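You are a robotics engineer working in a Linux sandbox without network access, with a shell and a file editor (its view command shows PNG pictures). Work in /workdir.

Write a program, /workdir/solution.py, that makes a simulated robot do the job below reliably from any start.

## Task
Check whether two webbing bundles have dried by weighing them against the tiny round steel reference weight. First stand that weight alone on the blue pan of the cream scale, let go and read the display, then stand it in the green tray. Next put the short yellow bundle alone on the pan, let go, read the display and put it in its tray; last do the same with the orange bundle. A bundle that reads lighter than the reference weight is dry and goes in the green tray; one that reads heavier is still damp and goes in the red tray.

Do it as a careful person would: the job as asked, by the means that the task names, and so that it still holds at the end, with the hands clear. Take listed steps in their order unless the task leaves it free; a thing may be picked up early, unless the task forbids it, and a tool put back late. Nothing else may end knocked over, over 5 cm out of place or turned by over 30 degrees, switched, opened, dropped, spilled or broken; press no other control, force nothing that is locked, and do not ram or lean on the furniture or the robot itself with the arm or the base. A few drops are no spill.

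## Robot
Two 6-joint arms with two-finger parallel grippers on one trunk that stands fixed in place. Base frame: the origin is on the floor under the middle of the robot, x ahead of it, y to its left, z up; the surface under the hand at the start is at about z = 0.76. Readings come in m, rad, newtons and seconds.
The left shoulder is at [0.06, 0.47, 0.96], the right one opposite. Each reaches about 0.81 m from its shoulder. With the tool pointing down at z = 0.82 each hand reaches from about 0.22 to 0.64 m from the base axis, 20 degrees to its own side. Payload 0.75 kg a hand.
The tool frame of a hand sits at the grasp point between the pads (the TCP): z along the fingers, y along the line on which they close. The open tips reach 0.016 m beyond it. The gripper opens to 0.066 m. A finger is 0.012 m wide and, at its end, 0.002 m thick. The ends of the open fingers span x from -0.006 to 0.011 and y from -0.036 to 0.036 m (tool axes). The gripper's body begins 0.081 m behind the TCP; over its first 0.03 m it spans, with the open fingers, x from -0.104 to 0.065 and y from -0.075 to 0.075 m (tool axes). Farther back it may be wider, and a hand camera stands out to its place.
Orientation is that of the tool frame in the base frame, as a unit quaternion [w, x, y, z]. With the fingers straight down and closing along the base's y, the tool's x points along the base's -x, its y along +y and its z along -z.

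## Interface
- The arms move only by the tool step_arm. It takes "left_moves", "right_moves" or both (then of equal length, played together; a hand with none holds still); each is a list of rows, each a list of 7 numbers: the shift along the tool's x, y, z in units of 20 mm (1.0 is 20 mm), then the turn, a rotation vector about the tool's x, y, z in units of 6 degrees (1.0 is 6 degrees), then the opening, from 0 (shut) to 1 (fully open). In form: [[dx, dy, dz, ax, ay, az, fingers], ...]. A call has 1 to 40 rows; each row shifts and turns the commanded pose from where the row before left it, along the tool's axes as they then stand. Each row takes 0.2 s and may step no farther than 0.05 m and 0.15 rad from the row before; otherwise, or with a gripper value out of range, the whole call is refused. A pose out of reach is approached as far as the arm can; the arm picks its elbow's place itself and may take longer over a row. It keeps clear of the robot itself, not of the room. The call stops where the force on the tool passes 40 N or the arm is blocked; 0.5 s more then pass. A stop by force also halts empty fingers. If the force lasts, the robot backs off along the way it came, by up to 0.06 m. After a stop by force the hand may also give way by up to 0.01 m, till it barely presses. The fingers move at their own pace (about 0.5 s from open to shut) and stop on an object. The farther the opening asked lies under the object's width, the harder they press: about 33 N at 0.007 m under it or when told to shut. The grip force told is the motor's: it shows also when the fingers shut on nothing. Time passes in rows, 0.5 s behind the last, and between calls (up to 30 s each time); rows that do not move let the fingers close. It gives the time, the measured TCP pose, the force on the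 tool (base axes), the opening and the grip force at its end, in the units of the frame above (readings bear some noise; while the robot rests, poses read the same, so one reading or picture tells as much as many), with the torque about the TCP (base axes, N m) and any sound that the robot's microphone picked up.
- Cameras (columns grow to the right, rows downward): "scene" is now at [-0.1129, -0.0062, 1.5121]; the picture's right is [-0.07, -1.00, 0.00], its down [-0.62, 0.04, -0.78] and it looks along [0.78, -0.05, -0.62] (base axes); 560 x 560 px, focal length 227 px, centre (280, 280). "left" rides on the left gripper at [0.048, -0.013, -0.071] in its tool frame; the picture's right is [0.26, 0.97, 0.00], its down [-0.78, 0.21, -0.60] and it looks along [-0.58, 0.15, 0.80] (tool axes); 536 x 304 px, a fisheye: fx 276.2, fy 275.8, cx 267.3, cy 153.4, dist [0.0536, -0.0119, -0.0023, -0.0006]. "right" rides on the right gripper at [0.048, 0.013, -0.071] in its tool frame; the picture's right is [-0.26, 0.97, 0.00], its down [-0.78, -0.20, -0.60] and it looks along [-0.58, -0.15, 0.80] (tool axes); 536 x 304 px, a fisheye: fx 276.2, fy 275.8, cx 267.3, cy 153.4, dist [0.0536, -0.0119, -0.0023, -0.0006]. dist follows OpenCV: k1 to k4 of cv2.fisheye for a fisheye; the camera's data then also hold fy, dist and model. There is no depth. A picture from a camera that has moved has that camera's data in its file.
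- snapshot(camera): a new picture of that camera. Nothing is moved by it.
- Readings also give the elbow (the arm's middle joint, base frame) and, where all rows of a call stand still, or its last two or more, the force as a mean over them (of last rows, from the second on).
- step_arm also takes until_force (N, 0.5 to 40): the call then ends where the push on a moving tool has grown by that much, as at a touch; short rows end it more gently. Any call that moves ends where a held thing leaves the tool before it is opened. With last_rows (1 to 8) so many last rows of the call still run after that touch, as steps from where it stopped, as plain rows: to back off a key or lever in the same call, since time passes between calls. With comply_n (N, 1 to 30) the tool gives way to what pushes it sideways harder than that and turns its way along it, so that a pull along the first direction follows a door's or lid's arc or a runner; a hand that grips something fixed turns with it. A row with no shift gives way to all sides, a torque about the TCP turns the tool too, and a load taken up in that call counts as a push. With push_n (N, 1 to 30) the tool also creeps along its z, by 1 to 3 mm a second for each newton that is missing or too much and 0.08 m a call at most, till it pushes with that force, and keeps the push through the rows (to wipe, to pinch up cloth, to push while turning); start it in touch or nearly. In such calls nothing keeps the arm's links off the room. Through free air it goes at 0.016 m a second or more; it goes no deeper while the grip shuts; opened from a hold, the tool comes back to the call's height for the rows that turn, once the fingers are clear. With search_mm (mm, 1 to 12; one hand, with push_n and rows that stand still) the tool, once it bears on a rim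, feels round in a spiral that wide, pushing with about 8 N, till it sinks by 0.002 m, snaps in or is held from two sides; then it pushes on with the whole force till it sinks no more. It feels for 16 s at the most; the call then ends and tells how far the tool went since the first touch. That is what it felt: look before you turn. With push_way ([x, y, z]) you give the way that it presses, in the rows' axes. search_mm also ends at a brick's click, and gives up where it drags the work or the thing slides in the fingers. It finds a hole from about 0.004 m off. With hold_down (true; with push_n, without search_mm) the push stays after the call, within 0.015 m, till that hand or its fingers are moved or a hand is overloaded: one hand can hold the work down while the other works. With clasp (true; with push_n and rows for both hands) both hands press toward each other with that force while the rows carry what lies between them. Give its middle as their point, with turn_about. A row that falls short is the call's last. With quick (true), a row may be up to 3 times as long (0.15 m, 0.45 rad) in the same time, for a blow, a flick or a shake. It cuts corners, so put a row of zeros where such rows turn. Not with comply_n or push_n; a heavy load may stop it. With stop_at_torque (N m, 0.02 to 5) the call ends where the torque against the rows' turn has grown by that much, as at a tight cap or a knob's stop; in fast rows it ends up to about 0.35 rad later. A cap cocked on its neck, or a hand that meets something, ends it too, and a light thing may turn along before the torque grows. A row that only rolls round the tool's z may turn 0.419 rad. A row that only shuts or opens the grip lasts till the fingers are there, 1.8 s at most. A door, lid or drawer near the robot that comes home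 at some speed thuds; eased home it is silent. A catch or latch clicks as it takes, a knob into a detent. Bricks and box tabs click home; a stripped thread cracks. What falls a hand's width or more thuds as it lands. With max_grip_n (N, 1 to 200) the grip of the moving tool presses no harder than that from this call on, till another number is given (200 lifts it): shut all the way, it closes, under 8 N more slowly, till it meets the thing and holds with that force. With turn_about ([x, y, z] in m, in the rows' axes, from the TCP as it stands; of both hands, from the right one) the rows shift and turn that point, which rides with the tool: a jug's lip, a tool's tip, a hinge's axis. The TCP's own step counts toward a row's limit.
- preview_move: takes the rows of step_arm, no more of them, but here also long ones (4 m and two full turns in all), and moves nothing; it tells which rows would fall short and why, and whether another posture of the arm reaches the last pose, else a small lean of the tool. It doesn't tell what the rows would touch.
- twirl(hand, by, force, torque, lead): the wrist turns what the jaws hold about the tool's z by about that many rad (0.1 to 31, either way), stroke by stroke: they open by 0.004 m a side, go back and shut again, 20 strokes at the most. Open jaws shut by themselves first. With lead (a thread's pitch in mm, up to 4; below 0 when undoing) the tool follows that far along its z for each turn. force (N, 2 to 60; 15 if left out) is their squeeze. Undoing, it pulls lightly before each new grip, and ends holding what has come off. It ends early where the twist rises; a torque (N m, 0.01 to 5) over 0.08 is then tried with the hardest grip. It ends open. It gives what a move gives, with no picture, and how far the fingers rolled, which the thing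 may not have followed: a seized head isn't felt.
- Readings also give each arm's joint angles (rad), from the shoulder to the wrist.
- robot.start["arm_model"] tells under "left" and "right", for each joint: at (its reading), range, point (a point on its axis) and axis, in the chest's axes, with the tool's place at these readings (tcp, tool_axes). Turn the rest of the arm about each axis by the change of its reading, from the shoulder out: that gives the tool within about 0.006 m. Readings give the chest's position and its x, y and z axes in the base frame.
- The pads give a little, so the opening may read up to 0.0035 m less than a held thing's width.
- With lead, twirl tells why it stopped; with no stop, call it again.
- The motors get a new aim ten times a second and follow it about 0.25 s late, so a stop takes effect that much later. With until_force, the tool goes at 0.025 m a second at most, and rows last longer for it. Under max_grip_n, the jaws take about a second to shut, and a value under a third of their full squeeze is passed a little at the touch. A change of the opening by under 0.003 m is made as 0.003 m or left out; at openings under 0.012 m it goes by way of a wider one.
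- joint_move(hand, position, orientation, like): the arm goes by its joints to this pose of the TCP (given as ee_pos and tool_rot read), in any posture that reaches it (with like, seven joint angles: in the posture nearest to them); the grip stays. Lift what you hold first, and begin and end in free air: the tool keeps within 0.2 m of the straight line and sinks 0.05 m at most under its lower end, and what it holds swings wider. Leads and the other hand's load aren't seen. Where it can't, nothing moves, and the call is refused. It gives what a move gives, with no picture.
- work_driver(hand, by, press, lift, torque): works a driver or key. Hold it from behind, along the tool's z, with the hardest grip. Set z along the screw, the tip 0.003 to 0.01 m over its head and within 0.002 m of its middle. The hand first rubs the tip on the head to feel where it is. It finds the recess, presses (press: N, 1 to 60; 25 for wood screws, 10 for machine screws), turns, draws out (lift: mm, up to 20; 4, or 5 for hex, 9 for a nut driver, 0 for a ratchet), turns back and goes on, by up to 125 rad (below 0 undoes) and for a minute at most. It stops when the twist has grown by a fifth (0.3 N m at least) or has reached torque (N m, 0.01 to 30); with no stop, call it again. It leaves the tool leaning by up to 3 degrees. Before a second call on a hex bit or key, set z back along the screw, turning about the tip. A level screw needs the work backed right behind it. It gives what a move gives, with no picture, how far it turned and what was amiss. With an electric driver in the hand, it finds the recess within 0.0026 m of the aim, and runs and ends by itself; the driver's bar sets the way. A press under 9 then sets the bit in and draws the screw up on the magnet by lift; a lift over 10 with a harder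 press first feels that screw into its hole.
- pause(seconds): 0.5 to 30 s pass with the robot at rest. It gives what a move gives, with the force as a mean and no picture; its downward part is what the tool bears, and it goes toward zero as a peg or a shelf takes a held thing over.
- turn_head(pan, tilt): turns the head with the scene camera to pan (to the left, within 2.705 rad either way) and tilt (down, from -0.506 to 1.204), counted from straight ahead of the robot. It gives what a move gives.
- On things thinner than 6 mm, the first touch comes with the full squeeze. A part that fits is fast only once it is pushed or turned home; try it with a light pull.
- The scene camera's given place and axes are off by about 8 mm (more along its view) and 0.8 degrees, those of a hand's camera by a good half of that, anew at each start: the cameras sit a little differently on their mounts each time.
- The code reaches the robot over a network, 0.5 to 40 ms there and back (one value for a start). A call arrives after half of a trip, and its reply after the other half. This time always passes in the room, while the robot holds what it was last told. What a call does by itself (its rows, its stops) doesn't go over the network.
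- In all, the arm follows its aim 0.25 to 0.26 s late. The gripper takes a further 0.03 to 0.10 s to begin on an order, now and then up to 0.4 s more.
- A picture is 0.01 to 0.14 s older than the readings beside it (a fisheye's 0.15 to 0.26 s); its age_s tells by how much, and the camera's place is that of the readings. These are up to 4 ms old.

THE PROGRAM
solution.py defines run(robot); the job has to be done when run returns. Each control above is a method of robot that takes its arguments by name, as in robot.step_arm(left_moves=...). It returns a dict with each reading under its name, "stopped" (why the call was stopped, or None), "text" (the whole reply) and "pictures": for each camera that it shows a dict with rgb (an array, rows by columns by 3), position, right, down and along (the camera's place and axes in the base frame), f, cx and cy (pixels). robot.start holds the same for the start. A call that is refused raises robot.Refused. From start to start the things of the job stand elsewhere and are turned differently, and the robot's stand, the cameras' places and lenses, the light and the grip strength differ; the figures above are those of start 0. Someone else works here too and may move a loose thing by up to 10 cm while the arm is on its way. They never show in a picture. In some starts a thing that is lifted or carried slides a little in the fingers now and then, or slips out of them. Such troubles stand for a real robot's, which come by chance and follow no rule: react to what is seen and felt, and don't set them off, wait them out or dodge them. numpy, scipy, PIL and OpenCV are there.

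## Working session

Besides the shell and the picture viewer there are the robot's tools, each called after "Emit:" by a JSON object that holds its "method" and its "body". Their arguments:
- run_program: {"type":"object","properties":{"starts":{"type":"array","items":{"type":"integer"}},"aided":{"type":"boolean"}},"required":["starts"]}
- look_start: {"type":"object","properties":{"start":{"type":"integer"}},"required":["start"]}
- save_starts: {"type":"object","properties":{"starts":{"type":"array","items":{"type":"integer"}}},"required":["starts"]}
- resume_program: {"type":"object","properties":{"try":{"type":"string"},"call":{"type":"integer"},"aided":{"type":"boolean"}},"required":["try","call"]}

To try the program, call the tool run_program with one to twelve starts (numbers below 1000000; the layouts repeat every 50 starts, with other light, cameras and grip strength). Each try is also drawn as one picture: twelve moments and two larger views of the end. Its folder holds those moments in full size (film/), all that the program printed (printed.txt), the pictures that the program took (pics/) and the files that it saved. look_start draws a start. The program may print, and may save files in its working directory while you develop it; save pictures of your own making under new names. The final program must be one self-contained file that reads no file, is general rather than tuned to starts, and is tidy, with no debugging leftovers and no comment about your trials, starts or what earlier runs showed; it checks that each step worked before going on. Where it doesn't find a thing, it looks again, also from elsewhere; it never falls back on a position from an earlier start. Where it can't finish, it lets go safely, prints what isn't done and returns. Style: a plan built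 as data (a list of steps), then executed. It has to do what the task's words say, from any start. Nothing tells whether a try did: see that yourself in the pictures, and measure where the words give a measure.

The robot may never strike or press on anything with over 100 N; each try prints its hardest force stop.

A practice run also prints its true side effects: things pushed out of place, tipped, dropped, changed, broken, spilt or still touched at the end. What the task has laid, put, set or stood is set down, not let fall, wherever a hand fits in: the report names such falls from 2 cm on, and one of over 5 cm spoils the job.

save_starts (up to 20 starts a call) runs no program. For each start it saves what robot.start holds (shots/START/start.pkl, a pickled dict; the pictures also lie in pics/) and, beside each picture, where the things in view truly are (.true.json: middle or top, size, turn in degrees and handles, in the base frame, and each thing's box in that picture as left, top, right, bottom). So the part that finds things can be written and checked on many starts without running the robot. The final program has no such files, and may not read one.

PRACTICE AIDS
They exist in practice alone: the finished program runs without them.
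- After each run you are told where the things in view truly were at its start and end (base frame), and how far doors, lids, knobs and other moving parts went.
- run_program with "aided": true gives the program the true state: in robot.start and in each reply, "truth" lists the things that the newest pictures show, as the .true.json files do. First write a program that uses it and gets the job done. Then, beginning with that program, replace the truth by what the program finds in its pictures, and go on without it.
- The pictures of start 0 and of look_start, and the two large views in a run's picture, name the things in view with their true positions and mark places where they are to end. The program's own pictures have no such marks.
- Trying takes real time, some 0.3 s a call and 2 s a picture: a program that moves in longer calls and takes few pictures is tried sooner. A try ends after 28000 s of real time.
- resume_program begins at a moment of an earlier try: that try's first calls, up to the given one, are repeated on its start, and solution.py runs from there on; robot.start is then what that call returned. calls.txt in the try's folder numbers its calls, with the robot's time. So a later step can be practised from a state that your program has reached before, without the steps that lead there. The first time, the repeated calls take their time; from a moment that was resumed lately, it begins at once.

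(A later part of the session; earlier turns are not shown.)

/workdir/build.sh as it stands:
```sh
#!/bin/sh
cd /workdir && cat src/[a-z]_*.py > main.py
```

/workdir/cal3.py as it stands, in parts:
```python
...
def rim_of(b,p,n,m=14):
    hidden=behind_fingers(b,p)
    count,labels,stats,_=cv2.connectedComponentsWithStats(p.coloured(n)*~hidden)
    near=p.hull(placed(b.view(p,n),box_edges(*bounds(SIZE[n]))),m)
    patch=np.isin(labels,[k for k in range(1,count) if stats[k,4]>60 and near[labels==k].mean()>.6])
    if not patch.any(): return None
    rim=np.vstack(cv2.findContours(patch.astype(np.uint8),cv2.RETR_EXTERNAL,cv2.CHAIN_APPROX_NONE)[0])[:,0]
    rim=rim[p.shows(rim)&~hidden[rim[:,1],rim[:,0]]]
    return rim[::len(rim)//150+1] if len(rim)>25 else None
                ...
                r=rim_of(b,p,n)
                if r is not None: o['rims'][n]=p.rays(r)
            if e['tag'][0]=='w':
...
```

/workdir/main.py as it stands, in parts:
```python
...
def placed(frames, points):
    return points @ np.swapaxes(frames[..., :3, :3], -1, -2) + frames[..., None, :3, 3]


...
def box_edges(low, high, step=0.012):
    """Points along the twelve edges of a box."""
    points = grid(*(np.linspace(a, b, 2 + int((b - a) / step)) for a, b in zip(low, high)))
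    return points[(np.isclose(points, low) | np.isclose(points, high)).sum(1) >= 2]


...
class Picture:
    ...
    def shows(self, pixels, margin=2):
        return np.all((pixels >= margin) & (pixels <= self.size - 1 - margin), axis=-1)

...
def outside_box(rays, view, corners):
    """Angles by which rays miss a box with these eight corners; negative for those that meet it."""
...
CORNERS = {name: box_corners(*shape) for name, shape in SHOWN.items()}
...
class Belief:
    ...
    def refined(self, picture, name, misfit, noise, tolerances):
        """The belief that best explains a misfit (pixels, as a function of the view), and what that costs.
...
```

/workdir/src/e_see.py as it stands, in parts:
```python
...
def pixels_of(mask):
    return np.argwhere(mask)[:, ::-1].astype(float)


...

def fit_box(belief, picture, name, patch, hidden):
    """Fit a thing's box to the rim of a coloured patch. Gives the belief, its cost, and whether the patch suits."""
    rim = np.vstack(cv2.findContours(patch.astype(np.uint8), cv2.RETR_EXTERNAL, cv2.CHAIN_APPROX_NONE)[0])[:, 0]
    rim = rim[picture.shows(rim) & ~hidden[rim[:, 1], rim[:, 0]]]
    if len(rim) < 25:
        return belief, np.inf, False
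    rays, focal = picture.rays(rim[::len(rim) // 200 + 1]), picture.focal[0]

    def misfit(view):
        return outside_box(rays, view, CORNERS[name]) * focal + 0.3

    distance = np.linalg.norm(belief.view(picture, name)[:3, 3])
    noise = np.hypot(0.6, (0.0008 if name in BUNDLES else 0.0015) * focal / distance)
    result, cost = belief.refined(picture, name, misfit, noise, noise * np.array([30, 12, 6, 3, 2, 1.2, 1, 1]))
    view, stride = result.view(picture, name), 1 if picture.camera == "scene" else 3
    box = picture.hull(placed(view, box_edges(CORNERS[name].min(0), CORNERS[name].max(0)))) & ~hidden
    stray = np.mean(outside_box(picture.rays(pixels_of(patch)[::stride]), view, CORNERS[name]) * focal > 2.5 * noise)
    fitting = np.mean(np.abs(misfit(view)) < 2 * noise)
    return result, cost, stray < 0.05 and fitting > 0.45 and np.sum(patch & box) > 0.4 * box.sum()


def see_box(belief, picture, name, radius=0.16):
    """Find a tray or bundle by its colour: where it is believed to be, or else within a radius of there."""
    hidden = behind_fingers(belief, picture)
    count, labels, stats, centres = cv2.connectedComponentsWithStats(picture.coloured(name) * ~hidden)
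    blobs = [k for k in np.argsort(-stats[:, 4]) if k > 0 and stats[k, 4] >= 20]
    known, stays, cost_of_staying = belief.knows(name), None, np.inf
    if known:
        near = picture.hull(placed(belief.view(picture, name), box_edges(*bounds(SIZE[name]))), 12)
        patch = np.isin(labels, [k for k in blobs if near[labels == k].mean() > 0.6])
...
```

View /workdir/v/m.png

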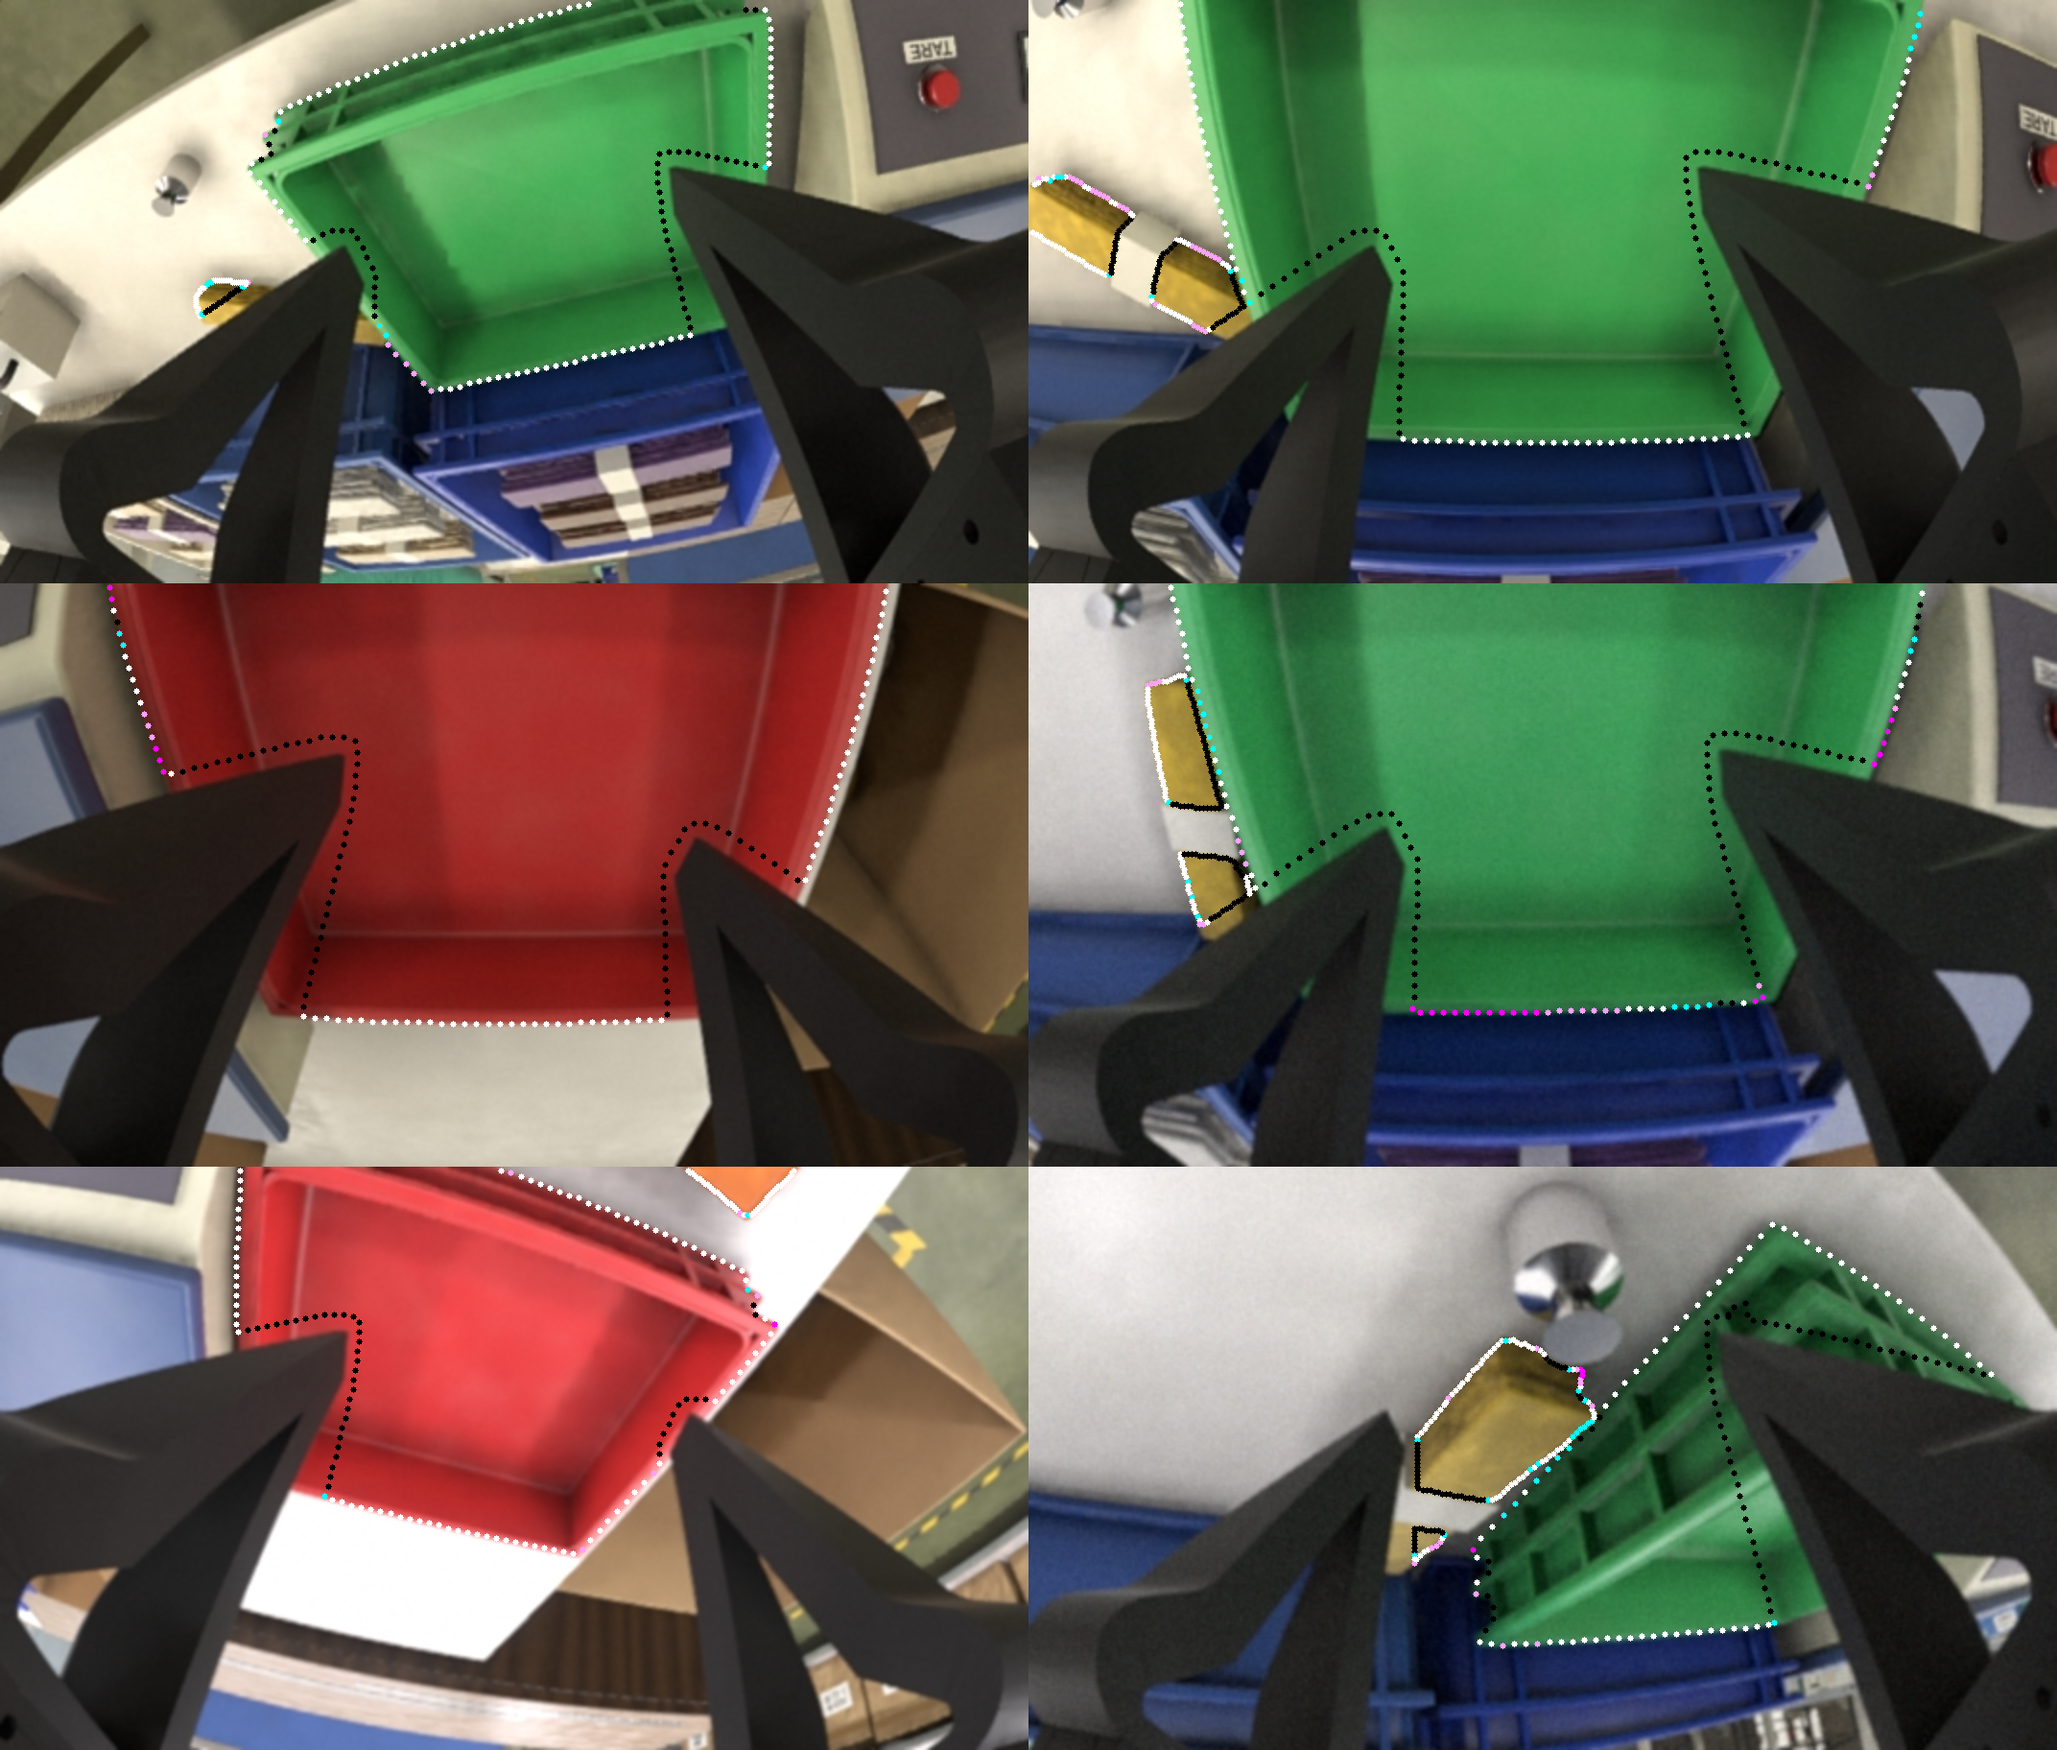

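```bash
cd /workdir && python - <<'EOF'
s=open('src/e_see.py').read()
a=s.index('def fit_box'); b=s.index('def see_box')
s=s[:a]+'''def rim_rays(picture, patch, hidden, slack):
    """Rays along the outer rim of a patch, without its dents and without where something else cuts it off."""
    rim = np.vstack(cv2.findContours(patch.astype(np.uint8), cv2.RETR_EXTERNAL, cv2.CHAIN_APPROX_NONE)[0])[:, 0]
    rays = picture.rays(rim)
    facing = rays @ Rotation.align_vectors([rays.mean(0)], [[0, 0, 1]])[0].as_matrix()
    flat = (picture.focal[0] * facing[:, :2] / np.maximum(facing[:, 2:], 0.2)).astype(np.float32)
    hull = cv2.convexHull(flat)
    outer = np.array([cv2.pointPolygonTest(hull, point, True) for point in flat.tolist()]) < slack
    free = cv2.dilate(hidden.astype(np.uint8), np.ones((5, 5)))[rim[:, 1], rim[:, 0]] == 0
    rays = rays[outer & free & picture.shows(rim)]
    return rays[::len(rays) // 200 + 1]


def fit_box(belief, picture, name, patch, hidden):
    """Fit a thing's box to the rim of a coloured patch. Gives the belief, its cost, and whether the patch suits."""
    focal, corners = picture.focal[0], CORNERS[name]
    noise = np.hypot(0.6, 0.001 * focal / np.linalg.norm(belief.view(picture, name)[:3, 3]))
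    rays = rim_rays(picture, patch, hidden, 2 * noise)
    if len(rays) < 25:
        return belief, np.inf, False

    def misfit(view):
        return outside_box(rays, view, corners) * focal + 0.3

    result, cost = belief.refined(picture, name, misfit, noise, noise * np.array([30, 12, 6, 3, 2, 1.2, 1, 1]))
    view = result.view(picture, name)
    box = picture.hull(placed(view, box_edges(corners.min(0), corners.max(0)))) & ~hidden
    stray = np.mean(outside_box(picture.rays(pixels_of(patch)[::3]), view, corners) * focal > 2.5 * noise)
    fitting = np.mean(np.abs(misfit(view)) < 2 * noise)
    return result, cost, stray < 0.05 and fitting > 0.5 and np.sum(patch & box) > 0.4 * box.sum()


'''+s[b:]
open('src/e_see.py','w').write(s)
s=open('cal3.py').read()
a=s.index("    rim=np.vstack"); b=s.index('obs=[]')
s=s[:a]+"    r=rim_rays(p,patch,hidden,2.5)\n    return r if len(r)>25 else None\n"+s[b:]
s=s.replace("=p.rays(r)","=r")
open('cal3.py','w').write(s)
EOF
./build.sh; python cal3.py | tail -59
```

```text
 [237.5924 259.1071  59.9985   2.1177]
 [238.4955 259.0036  59.9994   0.8396]
 [ -1.2557   1.3401   0.4872  -0.9514]] 0.29336515322307594
r [ 0.6  0.   1.7 -0.   1.5  0.6] [-71.  11. -37.  74.  69. -63.]
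r [ 0.9 -0.2  2.2 -0.3  1.1  1. ] [-74.   4. -31.  99.  43. -82.]
r [ 0.4  0.   1.8 -0.   1.3 -0.3] [-22. -10.   7.  61.  10.  20.]
r [ 0.3  0.1  1.7 -0.   1.4 -1.3] [-34.  12. -21.  68.  37.  -9.]
r [-0.1  0.2  1.9  0.5  1.2 -1.8] [ -2.  13. -46.  25.  51.  10.]
r [ 0.6  0.2  1.5 -0.   1.4  1.3] [-51.  18. -34.  72.  52. -79.]
r [ 0.6 -0.1  2.4 -0.2  0.5  0.4] [-26.   1. -34.  75.  68.   1.]
r [ 0.5  0.2  1.8 -0.   1.2  0.1] [-30. -32.  45.  57. -32. -23.]
r [0.5 0.2 1.8 0.  1.1 0.1] [-32.   9. -20.  60.  45. -26.]
r [0.5 0.2 1.8 0.  1.2 0.1] [-30.  14. -31.  56.  47. -23.]
r [0.4 0.2 1.7 0.  1.2 0. ] [-34.  18. -24.  67.  40. -35.]
r [0.4 0.3 1.7 0.  1.2 0. ] [-38.  12. -44.  63.  66. -26.]
l [-0.4  0.2  1.5  0.   1.5 -0.4] [ -1. -33.  29.   4.   3. -67.]
l [-0.6 -0.2  2.1  0.2  1.  -0.7] [ 29.  25. -50. -37.  46. -22.]
l [-0.2  0.2  1.6  0.   1.4  0.5] [ -3. -16.  18. -10. -16. -96.]
l [-0.2  0.3  1.4  0.   1.5  1.4] [  6.  -3.   3. -18.  -1. -78.]
l [ 0.2  0.4  1.5 -0.4  1.3  1.9] [-19. -14.  -1.  18.  -4. -90.]
l [-0.4  0.4  1.3 -0.   1.5 -1.1] [  8.  -5.   8.  -2.  -8. -26.]
l [-0.3  0.1  2.2 -0.   0.5  0.1] [ -11.   -1.  -19.   20.   27. -119.]
l [-0.3  0.3  1.6 -0.   1.2  0. ] [  2. -43.  62.  -7. -58. -61.]
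l [-0.3  0.4  1.5 -0.   1.3  0. ] [ -0.  -4.  -4.   0.   3. -65.]
l [-0.3  0.4  1.5  0.   1.3  0. ] [  8.   1. -22.  -5.  26. -60.]
l [-0.3  0.4  1.6  0.1  1.3  0. ] [ -7.  -8.  -4.  -4.   5. -75.]
l [-0.3  0.3  1.6  0.   1.3  0. ] [  1.  -1.  -3.  -4.   5. -62.]
r [0.6 0.  1.7 0.  1.5 0.6] [-28.  -5. -10.  40.   5.  45.]
r [ 0.9 -0.2  2.1 -0.3  1.1  1. ] [-32.   1. -28.  67.  12.  21.]
r [ 0.4  0.   1.8 -0.   1.4 -0.4] [ 22. -28.  29.  17. -41. 127.]
r [ 0.3  0.1  1.6  0.   1.4 -1.3] [ -8. -13.  13.  35. -22.  67.]
r [-0.1  0.2  1.9  0.5  1.2 -1.8] [  2. -16.  -5.   4.  -8.  71.]
r [ 0.6  0.2  1.5 -0.   1.4  1.3] [-23.  12. -30.  45.  16.  23.]
r [ 0.6 -0.1  2.4 -0.2  0.5  0.4] [  7. -21.  -3.  19.  12. 107.]
r [ 0.5  0.2  1.8 -0.   1.1  0.1] [ -4. -32.  43.  25. -57.  65.]
r [0.5 0.2 1.8 0.  1.1 0.1] [-12.  -7.   2.  33. -11.  59.]
r [0.5 0.2 1.8 0.  1.2 0.1] [ -4.  -7.   1.  25. -13.  63.]
r [0.4 0.2 1.7 0.  1.2 0. ] [ -4.   5. -10.  30.  -8.  68.]
r [0.4 0.3 1.7 0.  1.2 0. ] [ -8.   2. -18.  27.   5.  68.]
l [-0.4  0.2  1.5  0.   1.5 -0.4] [  0. -31.  19.   6.  47. -75.]
l [-0.6 -0.2  2.1  0.2  1.  -0.7] [ 31.  59. -95. -32. 110. -37.]
l [-0.2  0.2  1.6 -0.   1.4  0.5] [  -4.   -6.    0.   -5.   21. -106.]
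l [-0.2  0.3  1.4 -0.   1.5  1.4] [ -5.  -1.  -6.   0.  28. -94.]
l [ 0.2  0.4  1.5 -0.4  1.3  1.9] [ -30.  -26.   -1.   30.   19. -100.]
l [-0.4  0.4  1.3 -0.   1.5 -1.1] [ 28. -18.  23. -17.   8.   7.]
l [-0.3  0.1  2.2 -0.   0.5  0.1] [ -14.   19.  -60.   30.   94. -159.]
l [-0.3  0.3  1.6  0.   1.2  0. ] [  7. -32.  47.  -7. -33. -68.]
l [-0.3  0.4  1.5 -0.   1.3  0. ] [  7.   9. -28.   0.  47. -66.]
l [-0.3  0.4  1.5  0.   1.3  0. ] [ 15.  23. -60.  -7.  78. -61.]
l [-0.3  0.4  1.6  0.1  1.2  0. ] [  1.  14. -46. -15.  60. -69.]
l [-0.3  0.3  1.6  0.   1.3  0. ] [  4.  25. -44.  -1.  56. -72.]
r [-0.1 -0.2  2.2  0.   1.1 -0.9] [-15. -20. -12.  40.  12.  68.]
r [-0.4 -0.1  2.5  0.7  0.6 -1.7] [  3. -49.  14. -30. -20. 109.]
r [-0.2  0.1  2.5  0.8  0.5 -1.7] [-12. -21.  29.  53. -50.  31.]
r [-0.2 -0.2  2.2  0.   1.1 -1. ] [ 47.  24. -27.  -7.  40.  15.]
r [-0.4 -0.1  2.5  0.6  0.7 -1.7] [ 23.   6. -14. -19.  24. -26.]
r [-0.3  0.1  2.4  0.7  0.5 -1.7] [ 14.  12. -10.  13.  17. -55.]
l [-0.2 -0.1  2.2 -0.   1.1  1.4] [   6.    9.  -23.  -39.   30. -130.]
l [-0.2  0.   2.3 -0.5  0.8  1.8] [  -8.  -14.   -9.   12.    8. -135.]
```

```bash
cd /workdir && ls -la . src runs && cat build.sh && cat src/a_head.py src/b_geom.py
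```

```text
.:
total 152
drwxr-xr-x  9 agent agent  4096 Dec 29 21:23 .
drwxr-xr-x 22 root  root   4096 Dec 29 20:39 ..
drwxr-xr-x  2 agent agent  4096 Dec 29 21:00 __pycache__
-rw-r--r--  1 agent agent   621 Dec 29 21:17 an1.py
-rw-r--r--  1 agent agent  1111 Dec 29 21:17 an2.py
-rwxr-xr-x  1 agent agent    54 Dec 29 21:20 build.sh
-rw-r--r--  1 agent agent  1660 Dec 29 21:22 cal1.py
-rw-r--r--  1 agent agent  2829 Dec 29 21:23 cal2.py
-rw-r--r--  1 agent agent  3631 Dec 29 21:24 cal3.py
-rw-r--r--  1 agent agent  1308 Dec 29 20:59 col.py
-rw-r--r--  1 agent agent  1193 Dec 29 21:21 col2.py
-rw-r--r--  1 agent agent  1999 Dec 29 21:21 col3.py
-rw-r--r--  1 agent agent  4607 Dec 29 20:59 dev.py
-rw-r--r--  1 agent agent  3817 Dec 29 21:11 fing.py
-rw-r--r--  1 agent agent  1222 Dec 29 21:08 fr.py
-rw-r--r--  1 agent agent  1078 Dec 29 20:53 lib0.py
-rw-r--r--  1 agent agent 31426 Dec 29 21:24 main.py
-rw-r--r--  1 agent agent  1938 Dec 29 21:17 meas.py
-rw-r--r--  1 agent agent   834 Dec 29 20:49 mont.py
drwxr-xr-x  2 agent agent  4096 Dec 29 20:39 pics
-rw-r--r--  1 agent agent  1021 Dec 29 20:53 pnp0.py
drwxr-xr-x  7 agent agent  4096 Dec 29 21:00 runs
drwxr-xr-x 52 agent agent  4096 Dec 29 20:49 shots
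-rw-r--r--  1 agent agent  4042 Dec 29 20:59 solution.py
drwxr-xr-x  2 agent agent  4096 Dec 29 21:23 src
drwxr-xr-x  3 agent agent  4096 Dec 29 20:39 start0
-rw-r--r--  1 agent agent   755 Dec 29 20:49 tab.py
drwxr-xr-x  2 agent agent  4096 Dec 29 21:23 v
-rw-r--r--  1 agent agent  3812 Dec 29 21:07 vis0.py
-rw-r--r--  1 agent agent   608 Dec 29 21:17 wprof.py

runs:
total 28
drwxr-xr-x 7 agent agent 4096 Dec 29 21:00 .
drwxr-xr-x 9 agent agent 4096 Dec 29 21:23 ..
drwxr-xr-x 3 agent agent 4096 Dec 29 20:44 002_start1
drwxr-xr-x 4 agent agent 4096 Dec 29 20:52 005_start0
drwxr-xr-x 4 agent agent 4096 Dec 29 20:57 006_start1
drwxr-xr-x 4 agent agent 4096 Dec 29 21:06 007_start2
drwxr-xr-x 4 agent agent 4096 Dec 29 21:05 007_start3

src:
total 48
drwxr-xr-x 2 agent agent  4096 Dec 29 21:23 .
drwxr-xr-x 9 agent agent  4096 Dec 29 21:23 ..
-rw-r--r-- 1 agent agent  3230 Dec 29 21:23 a_head.py
-rw-r--r-- 1 agent agent  3879 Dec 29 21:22 b_geom.py
-rw-r--r-- 1 agent agent  8567 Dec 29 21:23 c_pic.py
-rw-r--r-- 1 agent agent  5365 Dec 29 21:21 d_belief.py
-rw-r--r-- 1 agent agent 10385 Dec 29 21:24 e_see.py
#!/bin/sh
cd /workdir && cat src/[a-z]_*.py > main.py
"""Weigh two webbing bundles against a steel reference weight and sort them into trays."""
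import copy
from functools import cached_property
from itertools import product

import cv2
import numpy as np
from scipy.spatial.transform import Rotation

# Each step names a method of Job and gives its arguments.
PLAN = [
    ("survey",),
    ("put", "weight", "scale"),
    ("read", "weight"),
    ("put", "weight", "green"),
    ("put", "yellow", "scale"),
    ("read", "yellow"),
    ("sort", "yellow"),
    ("put", "orange", "scale"),
    ("read", "orange"),
    ("sort", "orange"),
    ("finish",),
]

# ------------------------------------------------------------------ what the things are like
# Metres and radians. A thing's frame lies in the middle of its underside, with z up.

TABLE_Z = 0.76
HANDS = ("left", "right")
TRAYS = ("green", "red")
BUNDLES = ("yellow", "orange")
LOADS = ("weight",) + BUNDLES
SIZE = {
    "weight": np.array([0.024, 0.024, 0.040]),
    "yellow": np.array([0.154, 0.040, 0.025]),
    "orange": np.array([0.190, 0.060, 0.030]),
    "green": np.array([0.224, 0.244, 0.060]),
    "red": np.array([0.224, 0.244, 0.060]),
    "scale": np.array([0.380, 0.310, 0.104]),
}
# The coloured box that shows of a thing: a tray narrows downward, a bundle's white band is left out.
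SHOWN = {"yellow": (0.151, 0.032, 0.023), "orange": (0.188, 0.051, 0.027),
         "green": (0.236, 0.256, 0.060, 0.0), "red": (0.236, 0.256, 0.060, 0.0)}
TRAY_WALL, TRAY_FLOOR = 0.010, 0.004
CRATE_HEIGHT = 0.13
PAN_MIDDLE, PAN_HALF = np.array([0.055, 0.0, 0.104]), np.array([0.13, 0.15])
# Corners of the dark front panel and of the lit display, as the reader sees them, clockwise from top left.
PANEL = np.array([[-0.095, 0.14, 0.093], [-0.095, -0.14, 0.093], [-0.18, -0.14, 0.046], [-0.18, 0.14, 0.046]])
DISPLAY = np.array([[-0.118, 0.11, 0.081], [-0.118, -0.02, 0.081], [-0.155, -0.02, 0.061], [-0.155, 0.11, 0.061]])
# Rims of the weight: radius, height and half the arc that shows toward the viewer.
WEIGHT_RIMS = [(0.008, 0.040, np.pi), (0.012, 0.025, 1.9)]
# Hue, leeway of the hue (degrees) and least saturation (of 255).
COLOUR = {"green": (128, 26, 60), "red": (1, 11, 90), "orange": (21, 6.5, 95),
          "yellow": (46, 10, 85), "blue": (225, 20, 100)}

# ------------------------------------------------------------------ what the robot is like

SHOULDER = {"left": np.array([0.06, 0.47, 0.96]), "right": np.array([0.06, -0.47, 0.96])}
UPPER_ARM, FOREARM, WRIST_TO_TCP = np.array([0.06, 0.0, 0.3]), 0.3, 0.2
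FULL_OPENING = 0.066
# Outline of an open finger as the hand camera sees it, in the tool frame.
FINGER_OUTLINE = np.array([[13.7, 45.9, -10], [8.4, 33, 17.6], [-2, 33, 17.6], [-16.2, 36.6, -25]]) / 1000
# Cuts through a finger along the tool's z: z, least x, greatest x, thickness.
FINGER_CUTS = np.array([[17.6, -2, 8.5, 2], [0, -8, 12, 9], [-20, -15, 16, 17], [-40, -22, 22, 23],
                        [-55, -28, 28, 26], [-75, -30, 30, 26]]) / 1000
# Least and greatest corner of the gripper's rail, its camera and the bracket opposite.
HAND_BLOCKS = np.array([[[-25, -75, -100], [25, 75, -75]], [[30, -35, -100], [65, 35, -70]],
                        [[-110, -35, -150], [-60, 35, -100]]]) / 1000


# ------------------------------------------------------------------ frames and kinematics

inverse = np.linalg.inv


def shift(x=0.0, y=0.0, z=0.0):
    """Frames that are only shifted; the arguments may be arrays."""
    frames = np.zeros(np.broadcast(x, y, z).shape + (4, 4)) + np.eye(4)
    frames[..., 0, 3], frames[..., 1, 3], frames[..., 2, 3] = x, y, z
    return frames


def turn(axis, angle):
    """Frames that are only turned about "x", "y" or "z"; the angle may be an array."""
    i, j = {"x": (1, 2), "y": (2, 0), "z": (0, 1)}[axis]
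    frames = np.zeros(np.shape(angle) + (4, 4)) + np.eye(4)
    frames[..., i, i] = frames[..., j, j] = np.cos(angle)
    frames[..., j, i], frames[..., i, j] = np.sin(angle), -np.sin(angle)
    return frames


def frame(position, axes):
    result = shift(*position)
    result[:3, :3] = axes
    return result


def nudge(step):
    """The frame reached by a shift and a rotation vector."""
    return frame(step[:3], cv2.Rodrigues(np.array(step[3:], float))[0])


def step_between(a, b):
    """The shift and rotation vector, in the axes of frame a, that lead to frame b."""
    step = inverse(a) @ b
    return np.r_[step[:3, 3], Rotation.from_matrix(step[:3, :3]).as_rotvec()]


def placed(frames, points):
    return points @ np.swapaxes(frames[..., :3, :3], -1, -2) + frames[..., None, :3, 3]


def unit(vectors):
    return vectors / np.maximum(np.linalg.norm(vectors, axis=-1, keepdims=True), 1e-12)


def grid(*axes):
    return np.stack(np.meshgrid(*axes, indexing="ij"), -1).reshape(-1, len(axes))


def span(half, step):
    """Evenly spaced values from -half to half, with zero among them."""
    return np.linspace(-half, half, 2 * int(np.ceil(half / step)) + 1)


def pointing(heading, tilt):
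    """Tool orientation that points down, with the tips leaning by tilt toward the heading."""
    return turn("z", heading) @ turn("y", np.pi - tilt)


def forward(hand, joints):
    """Tool frames for joint angles. Both arms count their angles the way the right one does."""
    q = np.moveaxis(joints, -1, 0)
    elbow = shift(*SHOULDER[hand]) @ turn("z", q[0]) @ turn("y", q[1]) @ shift(*UPPER_ARM)
    wrist = elbow @ turn("y", q[2]) @ shift(z=FOREARM)
    return wrist @ turn("z", q[3]) @ turn("y", q[4]) @ turn("z", q[5]) @ shift(z=WRIST_TO_TCP)


def joints_for(hand, tools):
    """Joint angles for tool frames; the elbow is straight where they are out of reach."""
    x, y, z = np.moveaxis(tools[..., :3, 3] - WRIST_TO_TCP * tools[..., :3, 2] - SHOULDER[hand], -1, 0)
    upper, crook = np.linalg.norm(UPPER_ARM), np.arctan2(UPPER_ARM[0], UPPER_ARM[2])
    bend = np.arccos(np.clip((x * x + y * y + z * z - upper ** 2 - FOREARM ** 2) / (2 * upper * FOREARM), -1, 1))
    waist = np.arctan2(y, x)
    lean = np.arctan2(np.hypot(x, y), z) - np.arctan2(FOREARM * np.sin(bend), upper + FOREARM * np.cos(bend))
    rest = turn("y", -lean - bend) @ turn("z", -waist) @ tools
    return np.stack([waist, lean - crook, bend + crook, np.arctan2(rest[..., 1, 2], rest[..., 0, 2]),
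                     np.arccos(np.clip(rest[..., 2, 2], -1, 1)), np.arctan2(rest[..., 2, 1], -rest[..., 2, 0])], -1)


def box_edges(low, high, step=0.012):
    """Points along the twelve edges of a box."""
    points = grid(*(np.linspace(a, b, 2 + int((b - a) / step)) for a, b in zip(low, high)))
    return points[(np.isclose(points, low) | np.isclose(points, high)).sum(1) >= 2]


def bounds(size):
    return size * [-0.5, -0.5, 0], size * [0.5, 0.5, 1]


def finger_points(opening, side):
    """Points along the edges of one finger, in the tool frame."""
    z = np.linspace(FINGER_CUTS[0, 0], FINGER_CUTS[-1, 0], 16)
    low, high, thickness = (np.interp(-z, -FINGER_CUTS[:, 0], FINGER_CUTS[:, k]) for k in (1, 2, 3))
    return np.vstack([np.c_[x, side * (opening / 2 + y), z] for x in (low, high) for y in (0 * z, thickness)])
```

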